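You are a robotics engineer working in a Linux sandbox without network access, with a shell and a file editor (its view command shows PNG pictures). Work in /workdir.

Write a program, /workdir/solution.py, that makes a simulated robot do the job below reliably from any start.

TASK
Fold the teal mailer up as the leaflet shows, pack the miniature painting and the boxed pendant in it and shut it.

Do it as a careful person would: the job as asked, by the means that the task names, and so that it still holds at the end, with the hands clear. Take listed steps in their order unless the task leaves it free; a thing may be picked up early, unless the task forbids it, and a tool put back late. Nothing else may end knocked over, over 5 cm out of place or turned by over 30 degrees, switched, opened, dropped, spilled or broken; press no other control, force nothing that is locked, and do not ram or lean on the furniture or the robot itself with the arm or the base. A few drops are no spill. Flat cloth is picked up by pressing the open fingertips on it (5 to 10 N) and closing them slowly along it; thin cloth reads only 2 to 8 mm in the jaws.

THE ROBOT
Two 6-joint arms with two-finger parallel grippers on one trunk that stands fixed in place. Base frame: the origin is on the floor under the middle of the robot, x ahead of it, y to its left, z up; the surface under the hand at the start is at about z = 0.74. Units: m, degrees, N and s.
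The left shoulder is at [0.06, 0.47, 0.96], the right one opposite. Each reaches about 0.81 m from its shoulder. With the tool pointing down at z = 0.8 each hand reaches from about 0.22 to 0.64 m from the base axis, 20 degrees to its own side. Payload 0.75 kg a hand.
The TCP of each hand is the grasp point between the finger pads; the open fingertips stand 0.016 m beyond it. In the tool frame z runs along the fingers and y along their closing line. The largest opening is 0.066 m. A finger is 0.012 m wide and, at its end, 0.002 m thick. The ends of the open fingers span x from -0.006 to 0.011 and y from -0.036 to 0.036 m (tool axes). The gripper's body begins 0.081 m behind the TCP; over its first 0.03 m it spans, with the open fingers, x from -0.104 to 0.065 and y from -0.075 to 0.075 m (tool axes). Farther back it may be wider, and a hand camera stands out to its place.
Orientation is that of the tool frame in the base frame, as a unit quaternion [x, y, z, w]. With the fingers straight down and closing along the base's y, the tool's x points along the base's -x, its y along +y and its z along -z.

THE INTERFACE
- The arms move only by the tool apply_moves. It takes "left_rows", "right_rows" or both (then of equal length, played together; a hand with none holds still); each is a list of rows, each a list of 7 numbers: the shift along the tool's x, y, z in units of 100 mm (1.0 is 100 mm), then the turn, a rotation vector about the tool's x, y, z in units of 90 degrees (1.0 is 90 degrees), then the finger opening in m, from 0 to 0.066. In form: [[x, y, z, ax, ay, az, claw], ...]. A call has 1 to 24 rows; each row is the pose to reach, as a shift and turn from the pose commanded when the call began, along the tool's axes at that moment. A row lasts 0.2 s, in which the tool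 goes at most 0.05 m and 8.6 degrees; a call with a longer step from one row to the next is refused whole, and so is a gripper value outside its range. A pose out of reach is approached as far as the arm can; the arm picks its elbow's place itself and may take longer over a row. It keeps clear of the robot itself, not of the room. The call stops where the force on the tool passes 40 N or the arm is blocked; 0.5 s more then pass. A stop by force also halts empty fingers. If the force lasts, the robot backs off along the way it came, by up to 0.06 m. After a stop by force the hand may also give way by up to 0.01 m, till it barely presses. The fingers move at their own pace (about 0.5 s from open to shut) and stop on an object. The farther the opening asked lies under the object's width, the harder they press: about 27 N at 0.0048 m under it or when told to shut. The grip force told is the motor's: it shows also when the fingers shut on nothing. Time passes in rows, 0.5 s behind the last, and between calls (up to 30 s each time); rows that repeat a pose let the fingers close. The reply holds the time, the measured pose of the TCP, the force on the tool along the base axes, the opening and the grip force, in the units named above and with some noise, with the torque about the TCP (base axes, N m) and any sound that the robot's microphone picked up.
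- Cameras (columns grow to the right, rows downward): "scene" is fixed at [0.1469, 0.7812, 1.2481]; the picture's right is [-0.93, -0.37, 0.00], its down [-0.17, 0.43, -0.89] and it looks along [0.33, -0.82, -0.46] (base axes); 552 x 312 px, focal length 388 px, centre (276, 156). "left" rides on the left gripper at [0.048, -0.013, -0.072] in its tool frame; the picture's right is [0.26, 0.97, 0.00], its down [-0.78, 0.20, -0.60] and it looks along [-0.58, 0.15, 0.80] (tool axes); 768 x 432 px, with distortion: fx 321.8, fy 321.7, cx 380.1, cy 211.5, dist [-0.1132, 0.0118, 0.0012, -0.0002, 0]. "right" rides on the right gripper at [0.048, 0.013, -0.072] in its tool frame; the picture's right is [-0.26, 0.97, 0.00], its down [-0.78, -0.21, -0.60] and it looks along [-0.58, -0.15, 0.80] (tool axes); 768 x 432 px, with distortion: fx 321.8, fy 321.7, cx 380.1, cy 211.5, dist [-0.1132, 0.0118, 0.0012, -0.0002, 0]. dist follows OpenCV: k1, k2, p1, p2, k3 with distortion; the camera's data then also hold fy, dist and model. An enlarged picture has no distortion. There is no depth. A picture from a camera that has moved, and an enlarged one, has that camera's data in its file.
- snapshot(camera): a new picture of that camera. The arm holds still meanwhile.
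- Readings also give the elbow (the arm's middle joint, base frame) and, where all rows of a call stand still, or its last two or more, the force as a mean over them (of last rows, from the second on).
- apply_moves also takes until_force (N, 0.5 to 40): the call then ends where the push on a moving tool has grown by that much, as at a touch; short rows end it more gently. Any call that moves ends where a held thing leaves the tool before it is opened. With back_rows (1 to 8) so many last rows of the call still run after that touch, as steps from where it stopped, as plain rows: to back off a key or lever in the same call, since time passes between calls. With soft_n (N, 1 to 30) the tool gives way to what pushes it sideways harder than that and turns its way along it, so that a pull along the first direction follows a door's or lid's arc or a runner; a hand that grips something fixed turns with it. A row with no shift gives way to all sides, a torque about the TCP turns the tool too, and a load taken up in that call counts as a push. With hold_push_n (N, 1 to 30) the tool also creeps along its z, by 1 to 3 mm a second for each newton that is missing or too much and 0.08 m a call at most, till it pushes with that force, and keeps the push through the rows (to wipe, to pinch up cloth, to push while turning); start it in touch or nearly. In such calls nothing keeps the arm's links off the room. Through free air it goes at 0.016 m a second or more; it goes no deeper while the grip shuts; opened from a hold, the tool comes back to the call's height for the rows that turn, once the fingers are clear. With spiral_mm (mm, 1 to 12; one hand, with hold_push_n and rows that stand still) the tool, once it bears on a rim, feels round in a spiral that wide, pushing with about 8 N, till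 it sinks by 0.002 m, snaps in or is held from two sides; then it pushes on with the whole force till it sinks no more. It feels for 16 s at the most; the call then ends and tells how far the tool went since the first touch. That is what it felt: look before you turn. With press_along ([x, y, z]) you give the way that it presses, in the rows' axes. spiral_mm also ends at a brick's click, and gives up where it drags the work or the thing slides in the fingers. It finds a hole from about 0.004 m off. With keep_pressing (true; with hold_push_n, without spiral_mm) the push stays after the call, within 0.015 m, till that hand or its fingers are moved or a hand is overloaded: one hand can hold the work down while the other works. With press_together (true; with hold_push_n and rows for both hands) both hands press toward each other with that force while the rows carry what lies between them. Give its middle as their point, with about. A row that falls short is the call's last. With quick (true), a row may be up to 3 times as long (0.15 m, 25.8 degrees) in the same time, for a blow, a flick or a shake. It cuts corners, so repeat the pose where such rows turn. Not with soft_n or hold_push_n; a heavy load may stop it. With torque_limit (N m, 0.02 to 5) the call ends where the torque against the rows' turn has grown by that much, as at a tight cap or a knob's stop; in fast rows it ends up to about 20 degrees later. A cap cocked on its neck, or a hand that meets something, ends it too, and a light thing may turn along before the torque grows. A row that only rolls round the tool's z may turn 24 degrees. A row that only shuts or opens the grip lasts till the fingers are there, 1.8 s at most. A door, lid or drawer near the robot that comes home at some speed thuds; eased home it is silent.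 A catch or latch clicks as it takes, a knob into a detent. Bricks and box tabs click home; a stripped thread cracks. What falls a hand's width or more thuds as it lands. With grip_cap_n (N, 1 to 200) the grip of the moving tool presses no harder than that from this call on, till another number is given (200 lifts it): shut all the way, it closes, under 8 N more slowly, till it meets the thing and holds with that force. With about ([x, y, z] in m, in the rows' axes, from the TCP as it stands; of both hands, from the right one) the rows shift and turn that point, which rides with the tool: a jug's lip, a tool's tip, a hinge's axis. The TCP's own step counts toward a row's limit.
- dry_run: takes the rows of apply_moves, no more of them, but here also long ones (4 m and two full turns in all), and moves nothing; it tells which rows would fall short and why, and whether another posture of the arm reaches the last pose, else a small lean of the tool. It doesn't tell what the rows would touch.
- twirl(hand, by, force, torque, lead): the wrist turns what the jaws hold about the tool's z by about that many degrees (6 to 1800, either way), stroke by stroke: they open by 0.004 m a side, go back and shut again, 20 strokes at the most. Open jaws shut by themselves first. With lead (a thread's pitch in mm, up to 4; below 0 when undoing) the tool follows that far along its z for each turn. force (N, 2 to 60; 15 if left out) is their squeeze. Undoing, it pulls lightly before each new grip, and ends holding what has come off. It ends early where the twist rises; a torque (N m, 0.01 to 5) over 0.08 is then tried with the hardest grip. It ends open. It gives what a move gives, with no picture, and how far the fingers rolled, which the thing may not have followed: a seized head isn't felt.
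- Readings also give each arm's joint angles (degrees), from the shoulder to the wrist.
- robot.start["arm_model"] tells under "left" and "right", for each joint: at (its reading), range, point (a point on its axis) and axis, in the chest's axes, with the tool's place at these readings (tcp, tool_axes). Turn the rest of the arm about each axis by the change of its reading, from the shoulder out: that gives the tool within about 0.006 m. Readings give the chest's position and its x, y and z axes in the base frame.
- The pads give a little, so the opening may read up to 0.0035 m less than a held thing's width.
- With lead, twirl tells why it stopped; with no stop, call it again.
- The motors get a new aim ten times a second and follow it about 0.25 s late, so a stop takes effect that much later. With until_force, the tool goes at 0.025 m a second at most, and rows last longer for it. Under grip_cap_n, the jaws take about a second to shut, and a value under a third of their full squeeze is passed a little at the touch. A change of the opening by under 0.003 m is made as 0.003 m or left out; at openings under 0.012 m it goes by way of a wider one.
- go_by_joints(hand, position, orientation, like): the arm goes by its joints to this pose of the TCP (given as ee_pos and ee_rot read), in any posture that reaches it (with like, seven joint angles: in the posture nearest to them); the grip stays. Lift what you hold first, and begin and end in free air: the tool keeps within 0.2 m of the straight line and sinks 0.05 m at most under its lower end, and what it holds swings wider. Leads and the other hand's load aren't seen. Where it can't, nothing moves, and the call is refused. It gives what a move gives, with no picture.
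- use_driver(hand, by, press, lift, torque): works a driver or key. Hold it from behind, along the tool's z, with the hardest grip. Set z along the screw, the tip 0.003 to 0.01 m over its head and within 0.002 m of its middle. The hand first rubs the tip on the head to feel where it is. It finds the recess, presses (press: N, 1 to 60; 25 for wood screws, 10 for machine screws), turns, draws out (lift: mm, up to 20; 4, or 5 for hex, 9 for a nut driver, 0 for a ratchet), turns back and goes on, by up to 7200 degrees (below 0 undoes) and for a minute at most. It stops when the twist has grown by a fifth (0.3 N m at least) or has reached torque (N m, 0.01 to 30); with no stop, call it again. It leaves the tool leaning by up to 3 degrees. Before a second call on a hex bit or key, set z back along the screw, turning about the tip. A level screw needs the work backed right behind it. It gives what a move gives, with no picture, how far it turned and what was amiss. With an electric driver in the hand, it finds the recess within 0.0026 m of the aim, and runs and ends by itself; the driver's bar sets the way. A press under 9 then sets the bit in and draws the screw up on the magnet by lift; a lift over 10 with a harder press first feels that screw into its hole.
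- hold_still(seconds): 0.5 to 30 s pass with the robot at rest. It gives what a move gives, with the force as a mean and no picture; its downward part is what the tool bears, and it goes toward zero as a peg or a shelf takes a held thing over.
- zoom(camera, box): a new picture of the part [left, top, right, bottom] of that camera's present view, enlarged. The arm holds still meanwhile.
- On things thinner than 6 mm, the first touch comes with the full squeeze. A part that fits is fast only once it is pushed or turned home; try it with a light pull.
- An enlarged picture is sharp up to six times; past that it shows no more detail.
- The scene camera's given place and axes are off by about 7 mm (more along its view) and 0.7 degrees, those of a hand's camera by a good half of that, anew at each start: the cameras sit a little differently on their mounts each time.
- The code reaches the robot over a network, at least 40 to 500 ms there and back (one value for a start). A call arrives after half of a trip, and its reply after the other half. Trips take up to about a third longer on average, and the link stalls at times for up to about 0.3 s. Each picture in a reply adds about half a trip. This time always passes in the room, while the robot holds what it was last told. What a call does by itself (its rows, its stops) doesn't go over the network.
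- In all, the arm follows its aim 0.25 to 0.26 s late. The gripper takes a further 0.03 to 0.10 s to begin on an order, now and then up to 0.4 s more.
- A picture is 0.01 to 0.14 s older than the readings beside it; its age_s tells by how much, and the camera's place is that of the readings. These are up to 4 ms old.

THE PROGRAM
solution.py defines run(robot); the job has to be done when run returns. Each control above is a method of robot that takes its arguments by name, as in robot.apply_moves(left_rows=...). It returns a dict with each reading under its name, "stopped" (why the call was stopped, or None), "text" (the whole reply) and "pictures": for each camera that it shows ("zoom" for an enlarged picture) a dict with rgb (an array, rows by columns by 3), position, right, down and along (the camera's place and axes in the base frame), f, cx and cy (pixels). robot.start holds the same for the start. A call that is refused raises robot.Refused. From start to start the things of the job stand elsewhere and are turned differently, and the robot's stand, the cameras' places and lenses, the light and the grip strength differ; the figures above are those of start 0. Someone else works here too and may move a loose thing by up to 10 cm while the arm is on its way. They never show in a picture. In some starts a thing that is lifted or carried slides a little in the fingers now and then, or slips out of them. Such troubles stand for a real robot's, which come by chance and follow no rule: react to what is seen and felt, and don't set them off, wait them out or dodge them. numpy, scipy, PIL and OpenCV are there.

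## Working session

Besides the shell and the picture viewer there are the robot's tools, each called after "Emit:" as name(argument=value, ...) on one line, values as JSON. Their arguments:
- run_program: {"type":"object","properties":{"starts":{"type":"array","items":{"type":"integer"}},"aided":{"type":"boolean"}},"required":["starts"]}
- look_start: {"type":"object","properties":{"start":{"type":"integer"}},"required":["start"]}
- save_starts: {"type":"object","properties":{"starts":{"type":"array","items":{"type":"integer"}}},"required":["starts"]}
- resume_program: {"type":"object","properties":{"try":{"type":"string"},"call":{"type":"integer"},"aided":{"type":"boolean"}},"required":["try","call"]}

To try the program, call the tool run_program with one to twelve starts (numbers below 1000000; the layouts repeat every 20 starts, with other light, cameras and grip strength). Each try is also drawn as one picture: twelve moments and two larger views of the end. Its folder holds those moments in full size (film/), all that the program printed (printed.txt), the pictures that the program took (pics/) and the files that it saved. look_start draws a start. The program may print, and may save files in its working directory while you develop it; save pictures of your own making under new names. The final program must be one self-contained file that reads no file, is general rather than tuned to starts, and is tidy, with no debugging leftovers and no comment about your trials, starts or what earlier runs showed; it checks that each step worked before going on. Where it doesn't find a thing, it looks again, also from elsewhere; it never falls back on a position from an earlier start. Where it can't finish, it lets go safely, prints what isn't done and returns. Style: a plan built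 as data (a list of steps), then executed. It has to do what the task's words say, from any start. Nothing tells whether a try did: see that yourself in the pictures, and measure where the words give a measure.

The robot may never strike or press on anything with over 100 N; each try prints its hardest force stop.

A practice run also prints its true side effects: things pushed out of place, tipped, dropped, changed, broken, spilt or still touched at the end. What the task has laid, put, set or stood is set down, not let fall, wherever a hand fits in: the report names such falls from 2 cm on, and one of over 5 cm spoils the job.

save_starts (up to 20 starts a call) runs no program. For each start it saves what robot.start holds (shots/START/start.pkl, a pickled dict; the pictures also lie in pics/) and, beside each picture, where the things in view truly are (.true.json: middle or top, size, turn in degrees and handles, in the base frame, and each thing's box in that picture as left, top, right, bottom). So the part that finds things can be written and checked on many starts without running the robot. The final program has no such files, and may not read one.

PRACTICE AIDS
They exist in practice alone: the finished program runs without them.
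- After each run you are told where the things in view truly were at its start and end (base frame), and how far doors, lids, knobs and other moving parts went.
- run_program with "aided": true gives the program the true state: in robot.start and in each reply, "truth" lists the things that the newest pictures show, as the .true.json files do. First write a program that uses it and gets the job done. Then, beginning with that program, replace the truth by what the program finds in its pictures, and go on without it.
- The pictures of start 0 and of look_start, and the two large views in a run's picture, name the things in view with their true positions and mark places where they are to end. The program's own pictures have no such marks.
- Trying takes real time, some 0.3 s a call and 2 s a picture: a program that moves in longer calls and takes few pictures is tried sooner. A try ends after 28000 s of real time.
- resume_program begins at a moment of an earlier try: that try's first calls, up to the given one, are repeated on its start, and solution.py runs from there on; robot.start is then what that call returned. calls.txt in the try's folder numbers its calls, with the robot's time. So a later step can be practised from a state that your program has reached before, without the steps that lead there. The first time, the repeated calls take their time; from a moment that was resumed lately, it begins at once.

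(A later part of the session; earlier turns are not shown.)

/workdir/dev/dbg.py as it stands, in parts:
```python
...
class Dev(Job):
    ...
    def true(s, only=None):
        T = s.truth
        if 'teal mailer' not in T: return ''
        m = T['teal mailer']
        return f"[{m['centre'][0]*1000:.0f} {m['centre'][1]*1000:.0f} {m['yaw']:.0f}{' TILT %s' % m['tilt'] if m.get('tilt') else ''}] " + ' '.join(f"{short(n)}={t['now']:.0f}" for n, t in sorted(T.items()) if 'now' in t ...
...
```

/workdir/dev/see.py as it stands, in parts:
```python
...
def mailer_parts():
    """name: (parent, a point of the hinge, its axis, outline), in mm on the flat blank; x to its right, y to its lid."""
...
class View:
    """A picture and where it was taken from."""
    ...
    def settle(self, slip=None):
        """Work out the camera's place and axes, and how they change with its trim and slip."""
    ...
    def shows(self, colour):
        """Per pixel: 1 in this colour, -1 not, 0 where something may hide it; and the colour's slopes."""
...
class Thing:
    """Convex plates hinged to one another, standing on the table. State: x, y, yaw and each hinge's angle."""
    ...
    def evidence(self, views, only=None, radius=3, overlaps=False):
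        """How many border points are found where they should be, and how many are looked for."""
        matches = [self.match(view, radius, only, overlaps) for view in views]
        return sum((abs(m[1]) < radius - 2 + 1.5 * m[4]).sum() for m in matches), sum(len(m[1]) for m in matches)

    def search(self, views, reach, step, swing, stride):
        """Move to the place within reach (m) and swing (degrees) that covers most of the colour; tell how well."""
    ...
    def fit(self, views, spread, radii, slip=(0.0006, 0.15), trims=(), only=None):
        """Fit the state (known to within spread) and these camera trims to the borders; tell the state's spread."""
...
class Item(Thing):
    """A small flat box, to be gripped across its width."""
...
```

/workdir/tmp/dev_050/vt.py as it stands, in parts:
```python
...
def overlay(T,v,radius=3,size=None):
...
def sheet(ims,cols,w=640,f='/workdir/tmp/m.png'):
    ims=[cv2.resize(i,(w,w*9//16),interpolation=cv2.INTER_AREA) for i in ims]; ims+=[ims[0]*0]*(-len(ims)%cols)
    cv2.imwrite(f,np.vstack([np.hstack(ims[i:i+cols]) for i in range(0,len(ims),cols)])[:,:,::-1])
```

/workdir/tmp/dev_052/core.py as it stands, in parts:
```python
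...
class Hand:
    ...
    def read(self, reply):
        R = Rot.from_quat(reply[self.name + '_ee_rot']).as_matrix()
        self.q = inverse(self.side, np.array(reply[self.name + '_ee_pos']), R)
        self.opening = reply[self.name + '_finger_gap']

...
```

```bash
cd /workdir && cat runs/054_start24/log.txt | head -30; ls runs/054_start24/pics; echo; cut -c1-220 runs/054_start33/log.txt | head -60; ls runs/054_start33/pics | head -80; ls shots; cat dev/vt.py
```

```text
   0     0 ACT find the things
   3     0 TROUBLE find the things: the flat mailer cannot be found
   3     0 ACT find the things
   6     0 TROUBLE find the things: the flat mailer cannot be found
   6     0 ACT find the things
   9     0 TROUBLE find the things: the flat mailer cannot be found
   9     0 ACT find the things
  12     0 TROUBLE find the things: the flat mailer cannot be found
  12     0 ACT find the things
  15     0 TROUBLE find the things: the flat mailer cannot be found
  15     0 STEP 1 find the things False x5 [333 64 -120] 
  16     5   mv  r [-114.  187.  231.] e[-0.2  0.3 -0.1] g66 [333 64 -120] 
  17     6   mv  r [-114.  187.  231.] e[-0.3  0.3  0.1] g66 [333 64 -120] 
  18     8   mv  r [-114.  186.  301.] e[-0.7  1.4  1.8] g66 [333 64 -120] 
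  20    16   mv  r [-196.  275.  170.] e[0.7 0.7 1.1] g66 [333 64 -120] 
  21    17   mv  l [-186. -111.  268.] e[ 0. -0. -0.] g66 [333 64 -120] 
  22    18   mv  l [-186. -111.  268.] e[ 0.1 -0.1  0.2] g66 [333 64 -120] 
  23    20   mv  l [-185. -111.  338.] e[-0.4 -0.1  0.8] g66 [333 64 -120] 
  24    26   mv  l [-123.   33.  170.] e[0.6 0.  2.4] g66 [333 64 -120] 
000_left.json
000_left.png
000_right.json
000_right.png
000_scene.json
000_scene.png
001_scene.json
001_scene.png
002_left.json
002_left.png
003_right.json
003_right.png
004_scene.json
004_scene.png
005_left.json
005_left.png
006_right.json
006_right.png
007_scene.json
007_scene.png
008_left.json
008_left.png
009_right.json
009_right.png
010_scene.json
010_scene.png
011_left.json
011_left.png
012_right.json
012_right.png
013_scene.json
013_scene.png
014_left.json
014_left.png
015_right.json
015_right.png

   0     0 ACT find the things
   4     3   mv  l [135.  61. 170.] e[ 1. -0.  2.] g66 r [104. -84. 170.] e[-0.8 -2.1  0.1] g66 [329 -18 -59] 
   7     7   mv  l [144.  66. 100.] e[-1.8 -0.5  0.3] g66 r [113. -89. 100.] e[0.4 2.  0.8] g66 [329 -18 -59] 
  10    11   mv  l [163. 112. 100.] e[ 0.4 -3.1  0.2] g66 r [163. -84. 100.] e[-1.5 -1.   0.9] g66 [329 -18 -59] 
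  14    20   mv  l [126. 172. 140.] e[ 0.6  2.  -1.4] g66 r [199. -25. 140.] e[ 2.8  0.8 -0.8] g66 [329 -18 -59] 
  19    36   mv  l [140. 227. 170.] e[-0.2  0.4 -0.4] g66 r [254. -11. 170.] e[-0.2 -0.2 -0.6] g66 [329 -18 -59] 
  22    36 CAL True ['187/189', '166/173', '209/210', '177/179', '222/228', '224/233', '182/184', '170/171', '305/313', '230/237', '281/289'] [array([-0. ,  0.2, -0.5, -1.1, -0.9,  1.2]), array([ 0.3,  0.1, -0.1, -2.2, -
  24    48   mv  l [196. 103. 170.] e[-0.3  0.3  0.2] g66 r [ 148. -102.  170.] e[-0.6  0.6 -0.4] g66 [329 -18 -59] 
  24    48 ITEM miniature painting False ['0/0', '0/128', '0/75', '0/75', '0/48'] [390.   0.   0.] (array([327., 280., 748.]), -91.0, 0)
  24    48 ITEM miniature painting True ['113/122', '32/150', '0/0', '43/128', '0/0'] [331.9 278.6 -91. ] (array([327., 280., 748.]), -91.0, 0)
  24    48 ITEM boxed pendant False ['0/0', '0/106', '0/64', '0/59', '0/36'] [390.   0.   0.] (array([ 285., -382.,  749.]), -101.0, 0)
  24    48 ITEM boxed pendant False ['0/128', '0/106', '0/0', '0/104', '0/0'] [390. 360.   0.] (array([ 285., -382.,  749.]), -101.0, 0)
  24    48 ITEM boxed pendant True ['102/105', '0/0', '65/67', '0/0', '69/70'] [ 285.9 -385.3  -11.6] (array([ 285., -382.,  749.]), -101.0, 0)
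  24    48 PLACES -1 0.156 {'flat': array([355.,   0., -90.]), 'home': array([360.,   0., -90.])}
  24    48 STEP 1 find the things True x1 [329 -18 -59] 
  27    48 LOOK True ['291/297', '208/215', '222/224'] [331.9 -20.6 -59.2]  off [ 2.9 -2.6 -0.2]
  28    48 ITEM miniature painting False ['36/124'] [331.9 278.6 -91. ] (array([327., 280., 748.]), -91.0, 0)
  30    57   mv  l [275. 127. 200.] e[ 1.2 -0.3 -0.4] g66 r [ 207. -160.  200.] e[ 0.5 -0.9  0.6] g66 [329 -18 -59] 
  32    57 ITEM miniature painting False ['0/127', '0/0'] [390. 360. -91.] (array([327., 280., 748.]), -91.0, 0)
  32    57 ITEM miniature painting False ['0/126', '0/118'] [390.   0. -91.] (array([327., 280., 748.]), -91.0, 0)
  32    57 ITEM miniature painting False ['0/0', '0/127'] [ 390. -360.  -91.] (array([327., 280., 748.]), -91.0, 0)
  33    59   mv  l [395. 198. 200.] e[-0.8 -0.5 -1.1] g66 r [ 327. -232.  200.] e[-1.1  0.6  0.8] g66 [329 -18 -59] 
  35    59 ITEM miniature painting False ['0/0', '0/127', '0/0', '0/99'] [ 390. -360.  -91.] (array([327., 280., 748.]), -91.0, 0)
  35    59 ITEM miniature painting False ['0/126', '0/118', '0/0', '0/3'] [390.   0. -91.] (array([327., 280., 748.]), -91.0, 0)
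  35    59 ITEM miniature painting False ['0/127', '0/0', '0/101', '0/0'] [390. 360. -91.] (array([327., 280., 748.]), -91.0, 0)
  36    62   mv  l [265. 260. 200.] e[ 0.7 -0.7  1. ] g66 r [320. -88. 200.] e[ 0.5 -1.1 -0.9] g66 [329 -18 -59] 
  38    62 ITEM miniature painting False ['0/127', '0/0', '0/101', '0/0', '0/104', '0/0'] [390. 360. -91.] (array([327., 280., 748.]), -91.0, 0)
  38    62 ITEM miniature painting False ['0/126', '0/118', '0/0', '0/3', '0/0', '0/0'] [390.   0. -91.] (array([327., 280., 748.]), -91.0, 0)
  38    62 ITEM miniature painting False ['0/0', '0/127', '0/0', '0/99', '0/0', '0/95'] [ 390. -360.  -91.] (array([327., 280., 748.]), -91.0, 0)
  39    68   mv  l [196. 103. 170.] e[-0.4  0.4 -0.2] g66 r [ 148. -102.  170.] e[0.5 0.8 0.4] g66 [329 -18 -59] 
  39    68 TROUBLE move the miniature painting out of the way: the miniature painting cannot be found
  42    68 LOOK True ['291/298', '207/215', '222/224'] [331.9 -20.6 -59.2]  off [ 2.9 -2.6 -0.2]
  43    68 ITEM miniature painting False ['0/133'] [ 390. -360.  -91.] (array([327., 280., 748.]), -91.0, 0)
  45    76   mv  l [275. 126. 200.] e[ 1.3  0.4 -0.7] g66 r [ 207. -160.  200.] e[0.5 0.9 1.1] g66 [329 -18 -59] 
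  47    76 ITEM miniature painting False ['0/0', '0/127'] [ 390. -360.  -91.] (array([327., 280., 748.]), -91.0, 0)
  47    76 ITEM miniature painting False ['0/126', '0/127'] [390.   0. -91.] (array([327., 280., 748.]), -91.0, 0)
  47    76 ITEM miniature painting False ['0/127', '0/0'] [390. 360. -91.] (array([327., 280., 748.]), -91.0, 0)
  48    78   mv  l [395. 198. 200.] e[-1.  -1.2  0.6] g66 r [ 327. -232.  200.] e[ 0.6 -1.8 -1.5] g66 [329 -18 -59] 
  50    78 ITEM miniature painting False ['0/127', '0/0', '0/102', '0/0'] [390. 360. -91.] (array([327., 280., 748.]), -91.0, 0)
  50    78 ITEM miniature painting False ['0/126', '0/127', '0/0', '0/3'] [390.   0. -91.] (array([327., 280., 748.]), -91.0, 0)
  50    78 ITEM miniature painting False ['0/0', '0/127', '0/0', '0/98'] [ 390. -360.  -91.] (array([327., 280., 748.]), -91.0, 0)
  51    81   mv  l [265. 260. 200.] e[ 1.4 -0.6 -2.5] g66 r [319. -88. 200.] e[-0.5 -1.3 -2.1] g66 [329 -18 -59] 
  53    81 ITEM miniature painting False ['0/0', '0/127', '0/0', '0/98', '0/0', '0/98'] [ 390. -360.  -91.] (array([327., 280., 748.]), -91.0, 0)
  53    81 ITEM miniature painting False ['0/126', '0/127', '0/0', '0/3', '0/0', '0/0'] [390.   0. -91.] (array([327., 280., 748.]), -91.0, 0)
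  53    81 ITEM miniature painting False ['0/127', '0/0', '0/102', '0/0', '0/103', '0/0'] [390. 360. -91.] (array([327., 280., 748.]), -91.0, 0)
  54    88   mv  l [196. 103. 170.] e[-1.3  1.3  0.5] g66 r [ 148. -102.  170.] e[0.7 0.9 0.5] g66 [329 -18 -59] 
  54    88 TROUBLE move the miniature painting out of the way: the miniature painting cannot be found
  57    88 LOOK True ['290/297', '208/214', '225/226'] [331.8 -20.6 -59.2]  off [ 2.8 -2.6 -0.2]
  58    88 ITEM miniature painting False ['0/132'] [390. 360. -91.] (array([327., 280., 748.]), -91.0, 0)
  60    95   mv  l [274. 127. 200.] e[-0.9  0.5  0.6] g66 r [ 207. -160.  200.] e[0.3 1.8 2.1] g66 [329 -18 -59] 
  62    95 ITEM miniature painting False ['0/128', '0/0'] [390. 360. -91.] (array([327., 280., 748.]), -91.0, 0)
  62    95 ITEM miniature painting False ['0/126', '0/127'] [390.   0. -91.] (array([327., 280., 748.]), -91.0, 0)
  62    95 ITEM miniature painting False ['0/0', '0/127'] [ 390. -360.  -91.] (array([327., 280., 748.]), -91.0, 0)
  63    98   mv  l [395. 198. 200.] e[ 1.5 -0.2  0.8] g66 r [ 327. -232.  200.] e[ 1.7 -1.3  0.3] g66 [329 -18 -59] 
  65    98 ITEM miniature painting False ['0/0', '0/127', '0/0', '0/97'] [ 390. -360.  -91.] (array([327., 280., 748.]), -91.0, 0)
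  65    98 ITEM miniature painting False ['0/126', '0/127', '0/0', '0/0'] [390.   0. -91.] (array([327., 280., 748.]), -91.0, 0)
  65    98 ITEM miniature painting False ['0/128', '0/0', '0/100', '0/0'] [390. 360. -91.] (array([327., 280., 748.]), -91.0, 0)
  66   100   mv  l [265. 260. 200.] e[ 1.5 -1.4 -0.5] g66 r [320. -88. 200.] e[-1.7 -1.9 -0.4] g66 [329 -18 -59] 
  68   100 ITEM miniature painting False ['0/128', '0/0', '0/100', '0/0', '0/106', '0/0'] [390. 360. -91.] (array([327., 280., 748.]), -91.0, 0)
  68   100 ITEM miniature painting False ['0/126', '0/127', '0/0', '0/0', '0/0', '0/0'] [390.   0. -91.] (array([327., 280., 748.]), -91.0, 0)
000_left.json
000_left.png
000_right.json
000_right.png
000_scene.json
000_scene.png
001_scene.json
001_scene.png
002_left.json
002_left.png
003_right.json
003_right.png
005_left.json
005_left.png
006_right.json
006_right.png
009_left.json
009_left.png
010_right.json
010_right.png
012_left.json
012_left.png
013_right.json
013_right.png
017_left.json
017_left.png
018_right.json
018_right.png
024_left.json
024_left.png
025_right.json
025_right.png
026_zoom.json
026_zoom.png
031_zoom.json
031_zoom.png
033_left.json
033_left.png
034_right.json
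034_right.png
035_zoom.json
035_zoom.png
039_left.json
039_left.png
040_right.json
040_right.png
042_left.json
042_left.png
043_right.json
043_right.png
046_left.json
046_left.png
047_right.json
047_right.png
050_zoom.json
050_zoom.png
051_left.json
051_left.png
052_right.json
052_right.png
053_zoom.json
053_zoom.png
057_left.json
057_left.png
058_right.json
058_right.png
060_left.json
060_left.png
061_right.json
061_right.png
064_left.json
064_left.png
065_right.json
065_right.png
068_zoom.json
068_zoom.png
069_left.json
069_left.png
070_right.json
070_right.png
0
1
10
11
12
13
14
15
16
17
18
19
2
3
4
5
6
7
8
9
import sys,pickle,time,cv2,glob,types
exec(open('/workdir/dev/core.py').read()); exec(open('/workdir/dev/see.py').read())
np.set_printoptions(suppress=True,precision=2,linewidth=200)
def H(side,q): return types.SimpleNamespace(side=side,q=q) if side else None
def overlay(T,v,radius=3,size=None):
    im=np.array(v.picture['rgb']).copy(); im[v.machine]=im[v.machine]//2+np.uint8([0,0,50])
    part,off,Js,Jc,noise=T.match(v,radius)
    # recover points from the jacobian
    fr=T.frames(); P=T.placed(T.rims,fr); rays=unit(P-v.place); far=np.linalg.norm(P-v.place,axis=1); met,_=T.cast(v.place,rays,fr)
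    pull=-Jc[:,:3]; mom=-Jc[:,3:]; d=np.cross(pull,mom)/(pull**2).sum(1)[:,None]
    for u in v.pixels(P[met>far-.001]): cv2.circle(im,tuple(np.clip(u,-99,9999).round().astype(int)),0,(255,255,255),-1)
    for u,o,n in zip(v.pixels(v.place+d),off,noise): cv2.circle(im,tuple(np.clip(u,-99,9999).round().astype(int)),1,(255,255,0) if abs(o)<1+1.5*n else (255,0,0),-1)
    return cv2.resize(im,size,interpolation=cv2.INTER_AREA) if size else im
def sheet(ims,cols,w=640,f='/workdir/tmp/m.png'):
    ims=[cv2.resize(i,(w,w*9//16),interpolation=cv2.INTER_AREA) for i in ims]; ims+=[ims[0]*0]*(-len(ims)%cols)
    cv2.imwrite(f,np.vstack([np.hstack(ims[i:i+cols]) for i in range(0,len(ims),cols)])[:,:,::-1])
```

```bash
cd /workdir && cat > tmp/t30.py <<'E'
exec(open('/workdir/dev/vt.py').read())
import json
def load(p):
    P=json.load(open(p[:-3]+'json')); P['rgb']=cv2.imread(p)[...,::-1].copy(); return View(P,np.zeros(18))
ims=[]
for p,c in [('054_start24/pics/001_scene',teal),('054_start24/pics/002_left',teal),('054_start33/pics/035_zoom',purple),('054_start33/pics/039_left',purple)]:
    v=load('/workdir/runs/'+p+'.png'); m=v.shows(c)[0]
    ims+= [np.array(v.picture['rgb']), np.uint8(np.dstack([(m+1)*127]*3))]
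sheet(ims,2,560)
E
python3 tmp/t30.py
```

```text
(no output)
```

View /workdir/tmp/m.png

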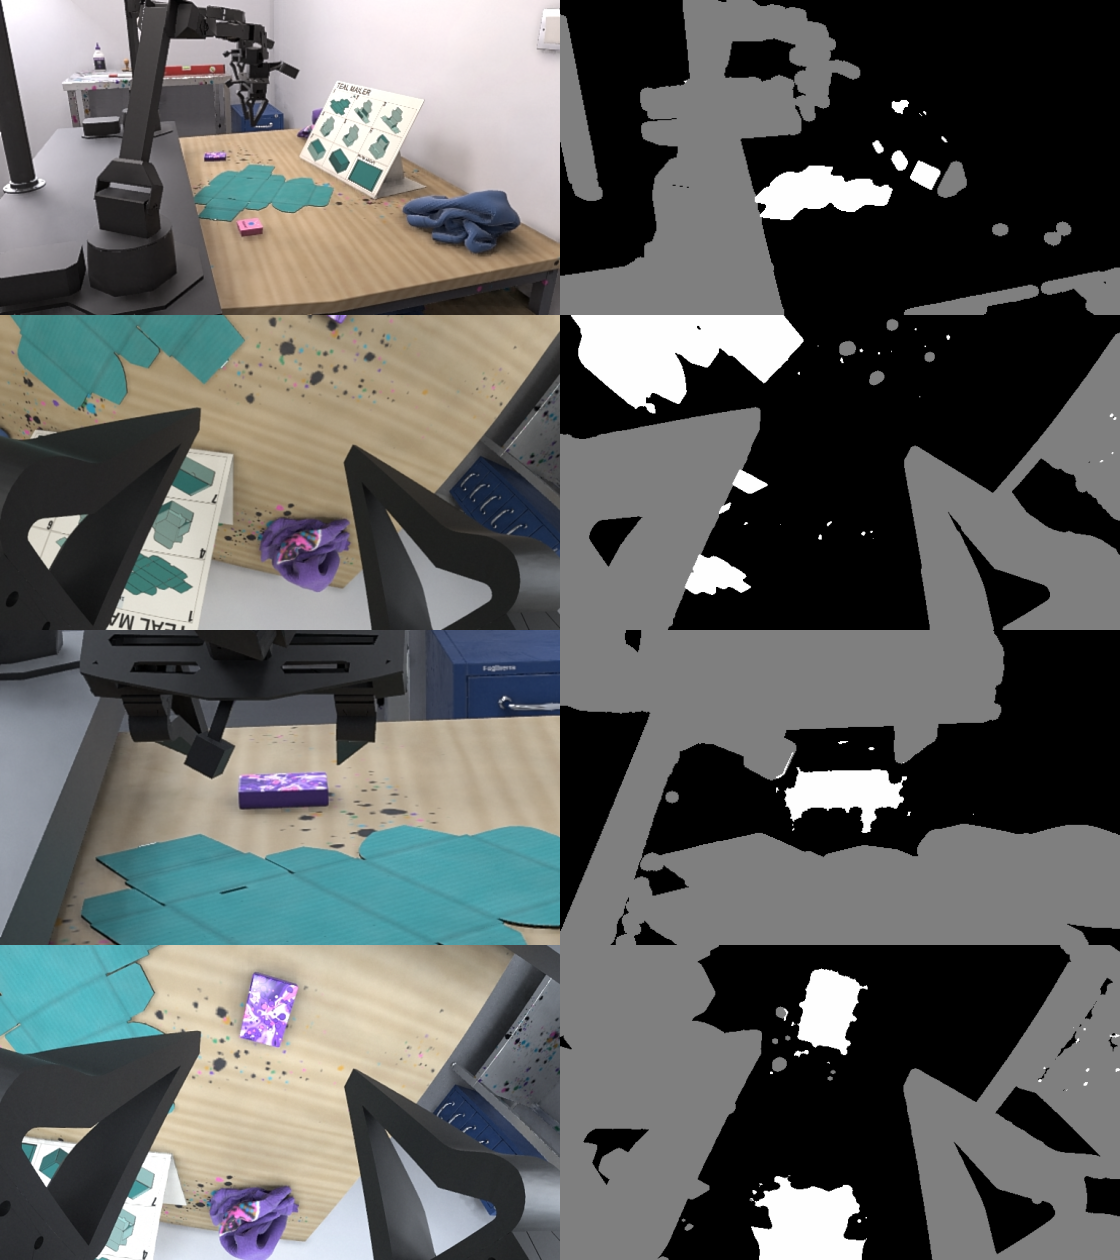

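```bash
cd /workdir && cat tmp/t20.py; cat > tmp/t31.py <<'E'
exec(open('/workdir/dev/vt.py').read())
import json
def load(p):
    P=json.load(open(p[:-3]+'json')); P['rgb']=cv2.imread(p)[...,::-1].copy(); return View(P,np.zeros(18))
V=[load('/workdir/runs/054_start24/pics/'+p+'.png') for p in ('001_scene','002_left','003_right')]
B=Thing('mailer',teal,3,mailer_parts(),cut=True); sp=np.r_[0.02,0.02,0.1,[0.003]*16]
B.state[:3]=0.4,0,-np.pi/2
print(B.search(V,0.24,0.03,180,12),B.state[:3]*[1000,1000,57.3]); ims=[overlay(B,v) for v in V]
print(B.search(V[:1],0.04,0.008,12,3),B.state[:3]*[1000,1000,57.3])
B.fit(V[:1],sp,(10,5,3)); print(B.state[:3]*[1000,1000,57.3],B.evidence(V[:1])); ims+=[overlay(B,V[0])]
sheet(ims,2,640)
E
python3 tmp/t31.py
```

```text
exec(open('/workdir/dev/off.py').read())
for name in sys.argv[1:]:
    R=Run(name); o=''; n=0; errs=[]
    for e in R.log:
        if e['kind']!='item' or e['thing']!='miniature painting': continue
        hands=[v for v in e['views'] if v['side']]
        if len(e['views'])>2 and e['n']>30 or len(hands)>1 and e['n']>30: continue
        if e['n']>30 and n>26: break
        try: V=R.setup(e)
        except IndexError:
            V=[R.view(v) for v in e['views']]; R.J.mailer.state[:]=[x for x in R.log if x['kind']=='mailer'][0]['after']; R.J.items[e['thing']].state[:]=e['before']
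        I=R.J.items[e['thing']]; I.floor=TABLE; ok=R.J.read_item(I,V,e['reach']); t=e['truth'][I.name]; n+=1
        d=np.linalg.norm(I.state[:2]-t['centre'][:2])*1000; d0=np.linalg.norm(e['after'][:2]-t['centre'][:2])*1000
        g,tr=I.evidence(V,radius=4); kind='P' if len(V)==1 and hands else 'H' if hands else 'S'
        if kind=='P' or ok!=e['ok'] or abs(d-d0)>2.5: o+=f" {e['n']}{kind}:{'ok' if e['ok'] else 'no'}{d0:.0f}>{'ok' if ok else 'no'}{d:.0f}({g}/{tr})"
    print(name,n,o[:330])
1.3748897 [ 400.    120.   -234.02]
0.82469356 [ 408.    128.   -231.02]
[ 420.21  123.49 -232.69] (np.int64(94), 322)
```

View /workdir/tmp/m.png

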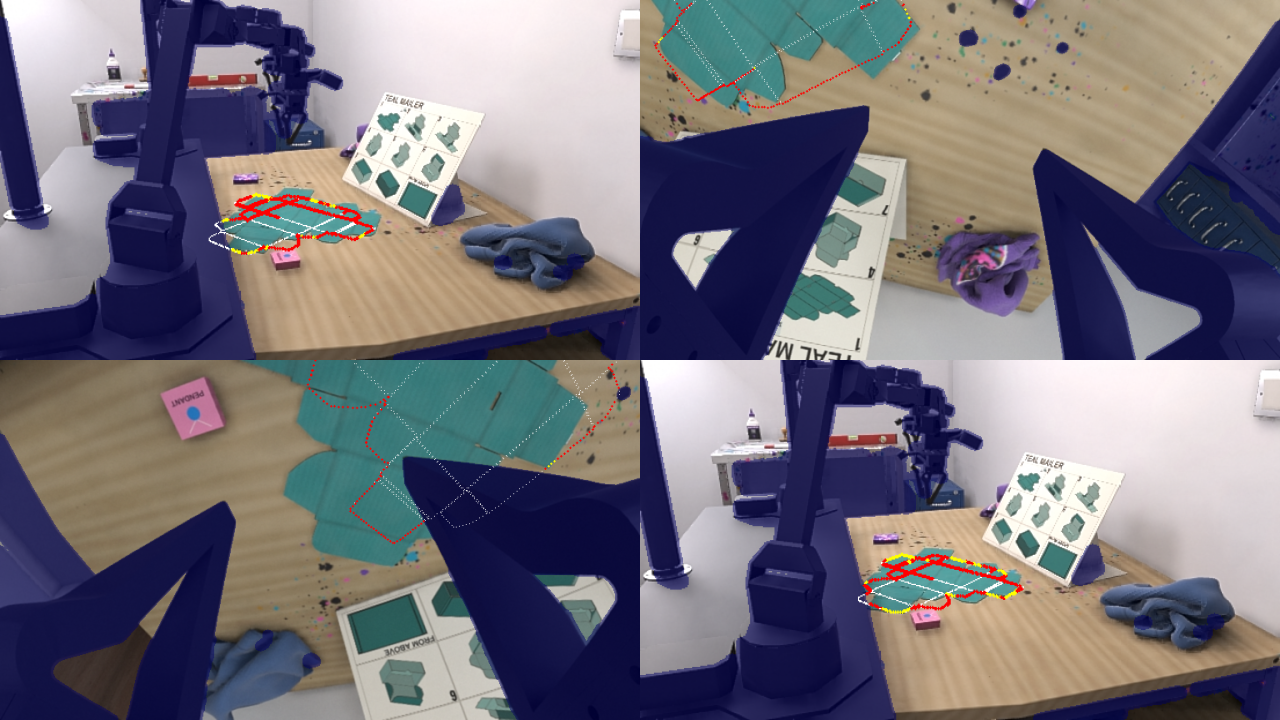

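Emit:
save_starts(starts=[100,101,102,103,104,105,106,107,108,109,110,111,112,113,114,115,116,117,118,119])

```text
shots/100: start.pkl, pics/000_scene.true.json, pics/000_right.true.json, pics/000_left.true.json
shots/101: start.pkl, pics/000_scene.true.json, pics/000_right.true.json, pics/000_left.true.json
shots/102: start.pkl, pics/000_scene.true.json, pics/000_right.true.json, pics/000_left.true.json
shots/103: start.pkl, pics/000_scene.true.json, pics/000_right.true.json, pics/000_left.true.json
shots/104: start.pkl, pics/000_scene.true.json, pics/000_right.true.json, pics/000_left.true.json
shots/105: start.pkl, pics/000_scene.true.json, pics/000_right.true.json, pics/000_left.true.json
shots/106: start.pkl, pics/000_scene.true.json, pics/000_right.true.json, pics/000_left.true.json
shots/107: start.pkl, pics/000_scene.true.json, pics/000_right.true.json, pics/000_left.true.json
shots/108: start.pkl, pics/000_scene.true.json, pics/000_right.true.json, pics/000_left.true.json
shots/109: start.pkl, pics/000_scene.true.json, pics/000_right.true.json, pics/000_left.true.json
shots/110: start.pkl, pics/000_scene.true.json, pics/000_right.true.json, pics/000_left.true.json
shots/111: start.pkl, pics/000_scene.true.json, pics/000_right.true.json, pics/000_left.true.json
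shots/112: start.pkl, pics/000_scene.true.json, pics/000_right.true.json, pics/000_left.true.json
shots/113: start.pkl, pics/000_scene.true.json, pics/000_right.true.json, pics/000_left.true.json
shots/114: start.pkl, pics/000_scene.true.json, pics/000_right.true.json, pics/000_left.true.json
shots/115: start.pkl, pics/000_scene.true.json, pics/000_right.true.json, pics/000_left.true.json
shots/116: start.pkl, pics/000_scene.true.json, pics/000_right.true.json, pics/000_left.true.json
shots/117: start.pkl, pics/000_scene.true.json, pics/000_right.true.json, pics/000_left.true.json
shots/118: start.pkl, pics/000_scene.true.json, pics/000_right.true.json, pics/000_left.true.json
shots/119: start.pkl, pics/000_scene.true.json, pics/000_right.true.json, pics/000_left.true.json
```

Emit:
save_starts(starts=[120,121,122,123,124,125,126,127,128,129,130,131,132,133,134,135,136,137,138,139])

```text
shots/120: start.pkl, pics/000_scene.true.json, pics/000_right.true.json, pics/000_left.true.json
shots/121: start.pkl, pics/000_scene.true.json, pics/000_right.true.json, pics/000_left.true.json
shots/122: start.pkl, pics/000_scene.true.json, pics/000_right.true.json, pics/000_left.true.json
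shots/123: start.pkl, pics/000_scene.true.json, pics/000_right.true.json, pics/000_left.true.json
shots/124: start.pkl, pics/000_scene.true.json, pics/000_right.true.json, pics/000_left.true.json
shots/125: start.pkl, pics/000_scene.true.json, pics/000_right.true.json, pics/000_left.true.json
shots/126: start.pkl, pics/000_scene.true.json, pics/000_right.true.json, pics/000_left.true.json
shots/127: start.pkl, pics/000_scene.true.json, pics/000_right.true.json, pics/000_left.true.json
shots/128: start.pkl, pics/000_scene.true.json, pics/000_right.true.json, pics/000_left.true.json
shots/129: start.pkl, pics/000_scene.true.json, pics/000_right.true.json, pics/000_left.true.json
shots/130: start.pkl, pics/000_scene.true.json, pics/000_right.true.json, pics/000_left.true.json
shots/131: start.pkl, pics/000_scene.true.json, pics/000_right.true.json, pics/000_left.true.json
shots/132: start.pkl, pics/000_scene.true.json, pics/000_right.true.json, pics/000_left.true.json
shots/133: start.pkl, pics/000_scene.true.json, pics/000_right.true.json, pics/000_left.true.json
shots/134: start.pkl, pics/000_scene.true.json, pics/000_right.true.json, pics/000_left.true.json
shots/135: start.pkl, pics/000_scene.true.json, pics/000_right.true.json, pics/000_left.true.json
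shots/136: start.pkl, pics/000_scene.true.json, pics/000_right.true.json, pics/000_left.true.json
shots/137: start.pkl, pics/000_scene.true.json, pics/000_right.true.json, pics/000_left.true.json
shots/138: start.pkl, pics/000_scene.true.json, pics/000_right.true.json, pics/000_left.true.json
shots/139: start.pkl, pics/000_scene.true.json, pics/000_right.true.json, pics/000_left.true.json
```

Emit:
save_starts(starts=[140,141,142,143,144,145,146,147,148,149,150,151,152,153,154,155,156,157,158,159])

```text
shots/140: start.pkl, pics/000_scene.true.json, pics/000_right.true.json, pics/000_left.true.json
shots/141: start.pkl, pics/000_scene.true.json, pics/000_right.true.json, pics/000_left.true.json
shots/142: start.pkl, pics/000_scene.true.json, pics/000_right.true.json, pics/000_left.true.json
shots/143: start.pkl, pics/000_scene.true.json, pics/000_right.true.json, pics/000_left.true.json
shots/144: start.pkl, pics/000_scene.true.json, pics/000_right.true.json, pics/000_left.true.json
shots/145: start.pkl, pics/000_scene.true.json, pics/000_right.true.json, pics/000_left.true.json
shots/146: start.pkl, pics/000_scene.true.json, pics/000_right.true.json, pics/000_left.true.json
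shots/147: start.pkl, pics/000_scene.true.json, pics/000_right.true.json, pics/000_left.true.json
shots/148: start.pkl, pics/000_scene.true.json, pics/000_right.true.json, pics/000_left.true.json
shots/149: start.pkl, pics/000_scene.true.json, pics/000_right.true.json, pics/000_left.true.json
shots/150: start.pkl, pics/000_scene.true.json, pics/000_right.true.json, pics/000_left.true.json
shots/151: start.pkl, pics/000_scene.true.json, pics/000_right.true.json, pics/000_left.true.json
shots/152: start.pkl, pics/000_scene.true.json, pics/000_right.true.json, pics/000_left.true.json
shots/153: start.pkl, pics/000_scene.true.json, pics/000_right.true.json, pics/000_left.true.json
shots/154: start.pkl, pics/000_scene.true.json, pics/000_right.true.json, pics/000_left.true.json
shots/155: start.pkl, pics/000_scene.true.json, pics/000_right.true.json, pics/000_left.true.json
shots/156: start.pkl, pics/000_scene.true.json, pics/000_right.true.json, pics/000_left.true.json
shots/157: start.pkl, pics/000_scene.true.json, pics/000_right.true.json, pics/000_left.true.json
shots/158: start.pkl, pics/000_scene.true.json, pics/000_right.true.json, pics/000_left.true.json
shots/159: start.pkl, pics/000_scene.true.json, pics/000_right.true.json, pics/000_left.true.json
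```

```bash
cd /workdir && cat tmp/ed.py; cat shots/100/pics/000_scene.true.json | head -c 900; echo; cat > tmp/t32.py <<'E'
exec(open('/workdir/dev/vt.py').read())
import json,os
S=sorted(int(s) for s in os.listdir('/workdir/shots'))
ims=[]
for s in S[20:]:
    im=cv2.imread(f'/workdir/shots/{s}/pics/000_scene.png')[...,::-1].copy(); cv2.putText(im,str(s),(5,40),0,1.4,(255,255,0),3); ims.append(im)
sheet(ims,8,240)
E
python3 tmp/t32.py
```

```text
def sub(f, a, b, n=1):
    s=open(f).read(); assert s.count(a)>=1, (f,a); assert n==0 or s.count(a)==n, (f,a,s.count(a)); open(f,'w').write(s.replace(a,b))
def rep(f, start, end, new):
    s=open(f).read(); i=s.index(start); j=s.index(end,i+1); open(f,'w').write(s[:i]+new+s[j:])
S,B,J,C,D='dev/see.py','dev/bench.py','dev/job.py','dev/core.py','dev/dbg.py'
{"time_s": 0.0, "things": [{"name": "teal mailer", "centre": [0.357, -0.114, 0.741], "size": [0.176, 0.103, 0.003], "yaw": -26.0, "tilt": 0, "foot_top_z": [0.74, 0.743], "box": [285, 148, 347, 173]}, {"name": "miniature painting", "centre": [0.338, 0.28, 0.748], "size": [0.051, 0.076, 0.017], "yaw": -59.0, "tilt": 0, "foot_top_z": [0.74, 0.757], "box": [275, 214, 311, 234]}, {"name": "teal mailer inside", "top": [0.359, -0.11, 0.743], "size": [0.132, 0.076], "yaw": -26.0}, {"name": "boxed pendant", "centre": [0.349, -0.319, 0.749], "size": [0.052, 0.052, 0.018], "yaw": -107.0, "tilt": 0, "foot_top_z": [0.74, 0.758], "box": [319, 130, 338, 141]}, {"name": "teal mailer left lid wing", "centre": [0.34, 0.074, 0.741], "handles": [[0.326, 0.092, 0.741]], "moves": "turns", "axis": [0.45, 0.9, 0.0], "pivot": [0.359, 0.063, 0.741], "now": 0.0, "shut_open": [90.0, 0.0], "box": [294, 179, 318, 194
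```

View /workdir/tmp/m.png

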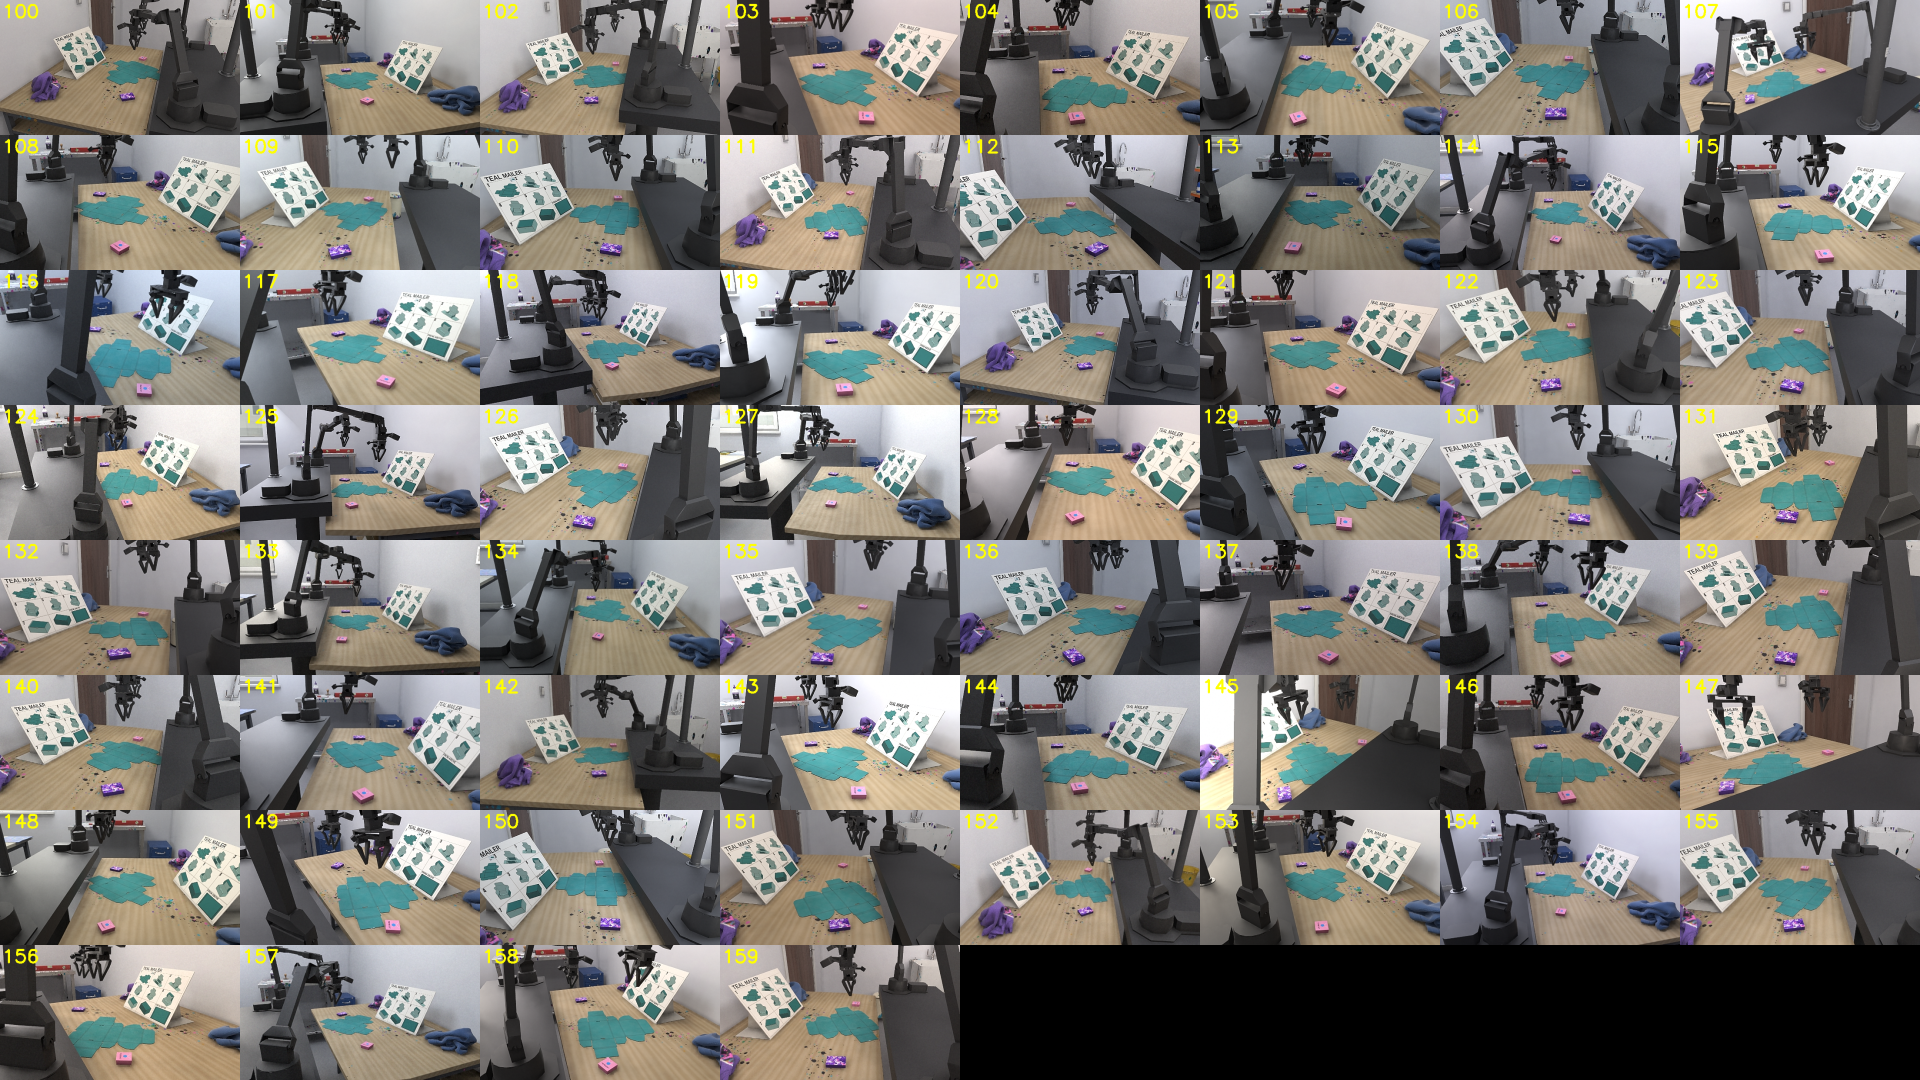

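```bash
cd /workdir && cat > tmp/t33.py <<'E'
exec(open('/workdir/dev/off.py').read())
from multiprocessing import Pool
S=sorted(int(s) for s in os.listdir('/workdir/shots'))
def views(s):
    st=pickle.load(open(f'/workdir/shots/{s}/start.pkl','rb')); T={}
    for c in ('scene','left','right'):
        for t in json.load(open(f'/workdir/shots/{s}/pics/000_{c}.true.json'))['things']: T.setdefault(t['name'],t)
    return {c:View(st['pictures'][c],np.zeros(18)) for c in ('scene','left','right')},T
def one(s):
    V,T=views(s); out={}
    B=Thing('mailer',teal,3,mailer_parts(),cut=True); I=[Item('miniature painting',purple,51,76,17),Item('boxed pendant',pink,52,52,18)]
    for c,v in V.items():
        for th,n in zip((B,*I),('teal mailer','miniature painting','boxed pendant')):
            if n not in T: continue
            t=T[n]; th.state[:]=0; th.state[:3]=*t['centre'][:2],np.radians(t['yaw']); v.settle(0)
            if c!='scene' or th is not B:
                if th is B: th.search([v],0.056,0.008,12,3)
                else: th.search([v],0.04 if c!='scene' else .015,0.003,8,4)
            th.fit([v],np.r_[.01,.01,.1,np.full(len(th.state)-3,1e-4)],(20,12,6,3) if c!='scene' else (8,5,3),(0.02,3) if th is B else (.001,.2))
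            g,tr=th.evidence([v],radius=3 if th is B else 4); out[c,n]=g,tr
    return s,out
if __name__=='__main__':
    R=Pool(2).map(one,S)
    for n in ('teal mailer','miniature painting','boxed pendant'):
        for cs in (('scene',),('left','right')):
            L=sorted((o[c,n][0]/o[c,n][1],s,c[0],int(o[c,n][1])) for s,o in R for c in cs if (c,n) in o and o[c,n][1]>33)
            print(n,cs,len(L),'median %.2f'%np.median([l[0] for l in L]),' '.join(f'{s}{c}:{r:.2f}/{t}' for r,s,c,t in L[:10]))
E
time python3 tmp/t33.py
```

```text
teal mailer ('scene',) 80 median 0.96 9s:0.90/362 142s:0.92/290 146s:0.93/361 147s:0.93/227 149s:0.94/393 129s:0.94/353 118s:0.95/381 109s:0.95/353 15s:0.95/356 107s:0.95/263
teal mailer ('left', 'right') 160 median 0.97 131r:0.78/144 103r:0.81/228 3r:0.82/168 108r:0.83/216 126r:0.87/169 154r:0.88/171 105l:0.88/216 155r:0.89/167 15r:0.89/178 114r:0.90/172
miniature painting ('scene',) 80 median 0.79 150s:0.30/126 135s:0.34/139 130s:0.44/144 2s:0.48/126 3s:0.49/125 123s:0.50/127 156s:0.51/126 18s:0.56/126 110s:0.58/130 128s:0.60/127
miniature painting ('left', 'right') 95 median 0.53 116l:0.00/151 114l:0.03/111 127l:0.05/149 112l:0.05/120 139l:0.06/112 1l:0.07/127 154l:0.07/125 11l:0.09/124 126l:0.10/123 106l:0.13/126
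boxed pendant ('scene',) 80 median 0.96 114s:0.85/103 148s:0.88/105 104s:0.89/105 19s:0.91/101 132s:0.92/105 156s:0.92/105 101s:0.93/103 108s:0.93/104 124s:0.93/105 145s:0.94/93
boxed pendant ('left', 'right') 84 median 0.98 129r:0.47/104 9r:0.69/102 123l:0.73/85 109l:0.83/92 103l:0.85/61 149l:0.89/37 139l:0.90/108 121l:0.95/74 14r:0.95/106 135r:0.95/106
real	0m14.728s
user	0m23.561s
sys	0m5.180s
```

```bash
cd /workdir && cat > tmp/t34.py <<'E'
exec(open('/workdir/tmp/t33.py').read().split("def one")[0])
def crop(s,c):
    V,T=views(s); v=V[c]; t=[t for t in json.load(open(f'/workdir/shots/{s}/pics/000_{c}.true.json'))['things'] if t['name']=='miniature painting'][0]
    b=t['box']; cx,cy=(b[0]+b[2])//2,(b[1]+b[3])//2; r=int(max(b[2]-b[0],b[3]-b[1])*.85)
    im=np.array(v.picture['rgb']); m=np.uint8(np.dstack([(v.shows(purple)[0]+1)*127]*3))
    return np.vstack([cv2.resize(cv2.getRectSubPix(np.ascontiguousarray(x),(2*r,2*r),(float(cx),float(cy))),(160,160)) for x in (im,m)])
L=[(150,'scene'),(135,'scene'),(130,'scene'),(2,'scene'),(3,'scene'),(123,'scene'),(156,'scene'),(145,'scene')]+[(s,'left') for s in (116,114,127,112,139,1,154,11,126,106,145,136,100,102,104,105)]
C=[]
for s,c in L:
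    try: C.append(crop(s,c))
    except IndexError: C.append(np.zeros((320,160,3),np.uint8))
cv2.imwrite('tmp/m.png',np.vstack([np.hstack(C[i:i+8]) for i in range(0,24,8)])[...,::-1])
E
python3 tmp/t34.py
```

```text
(no output)
```

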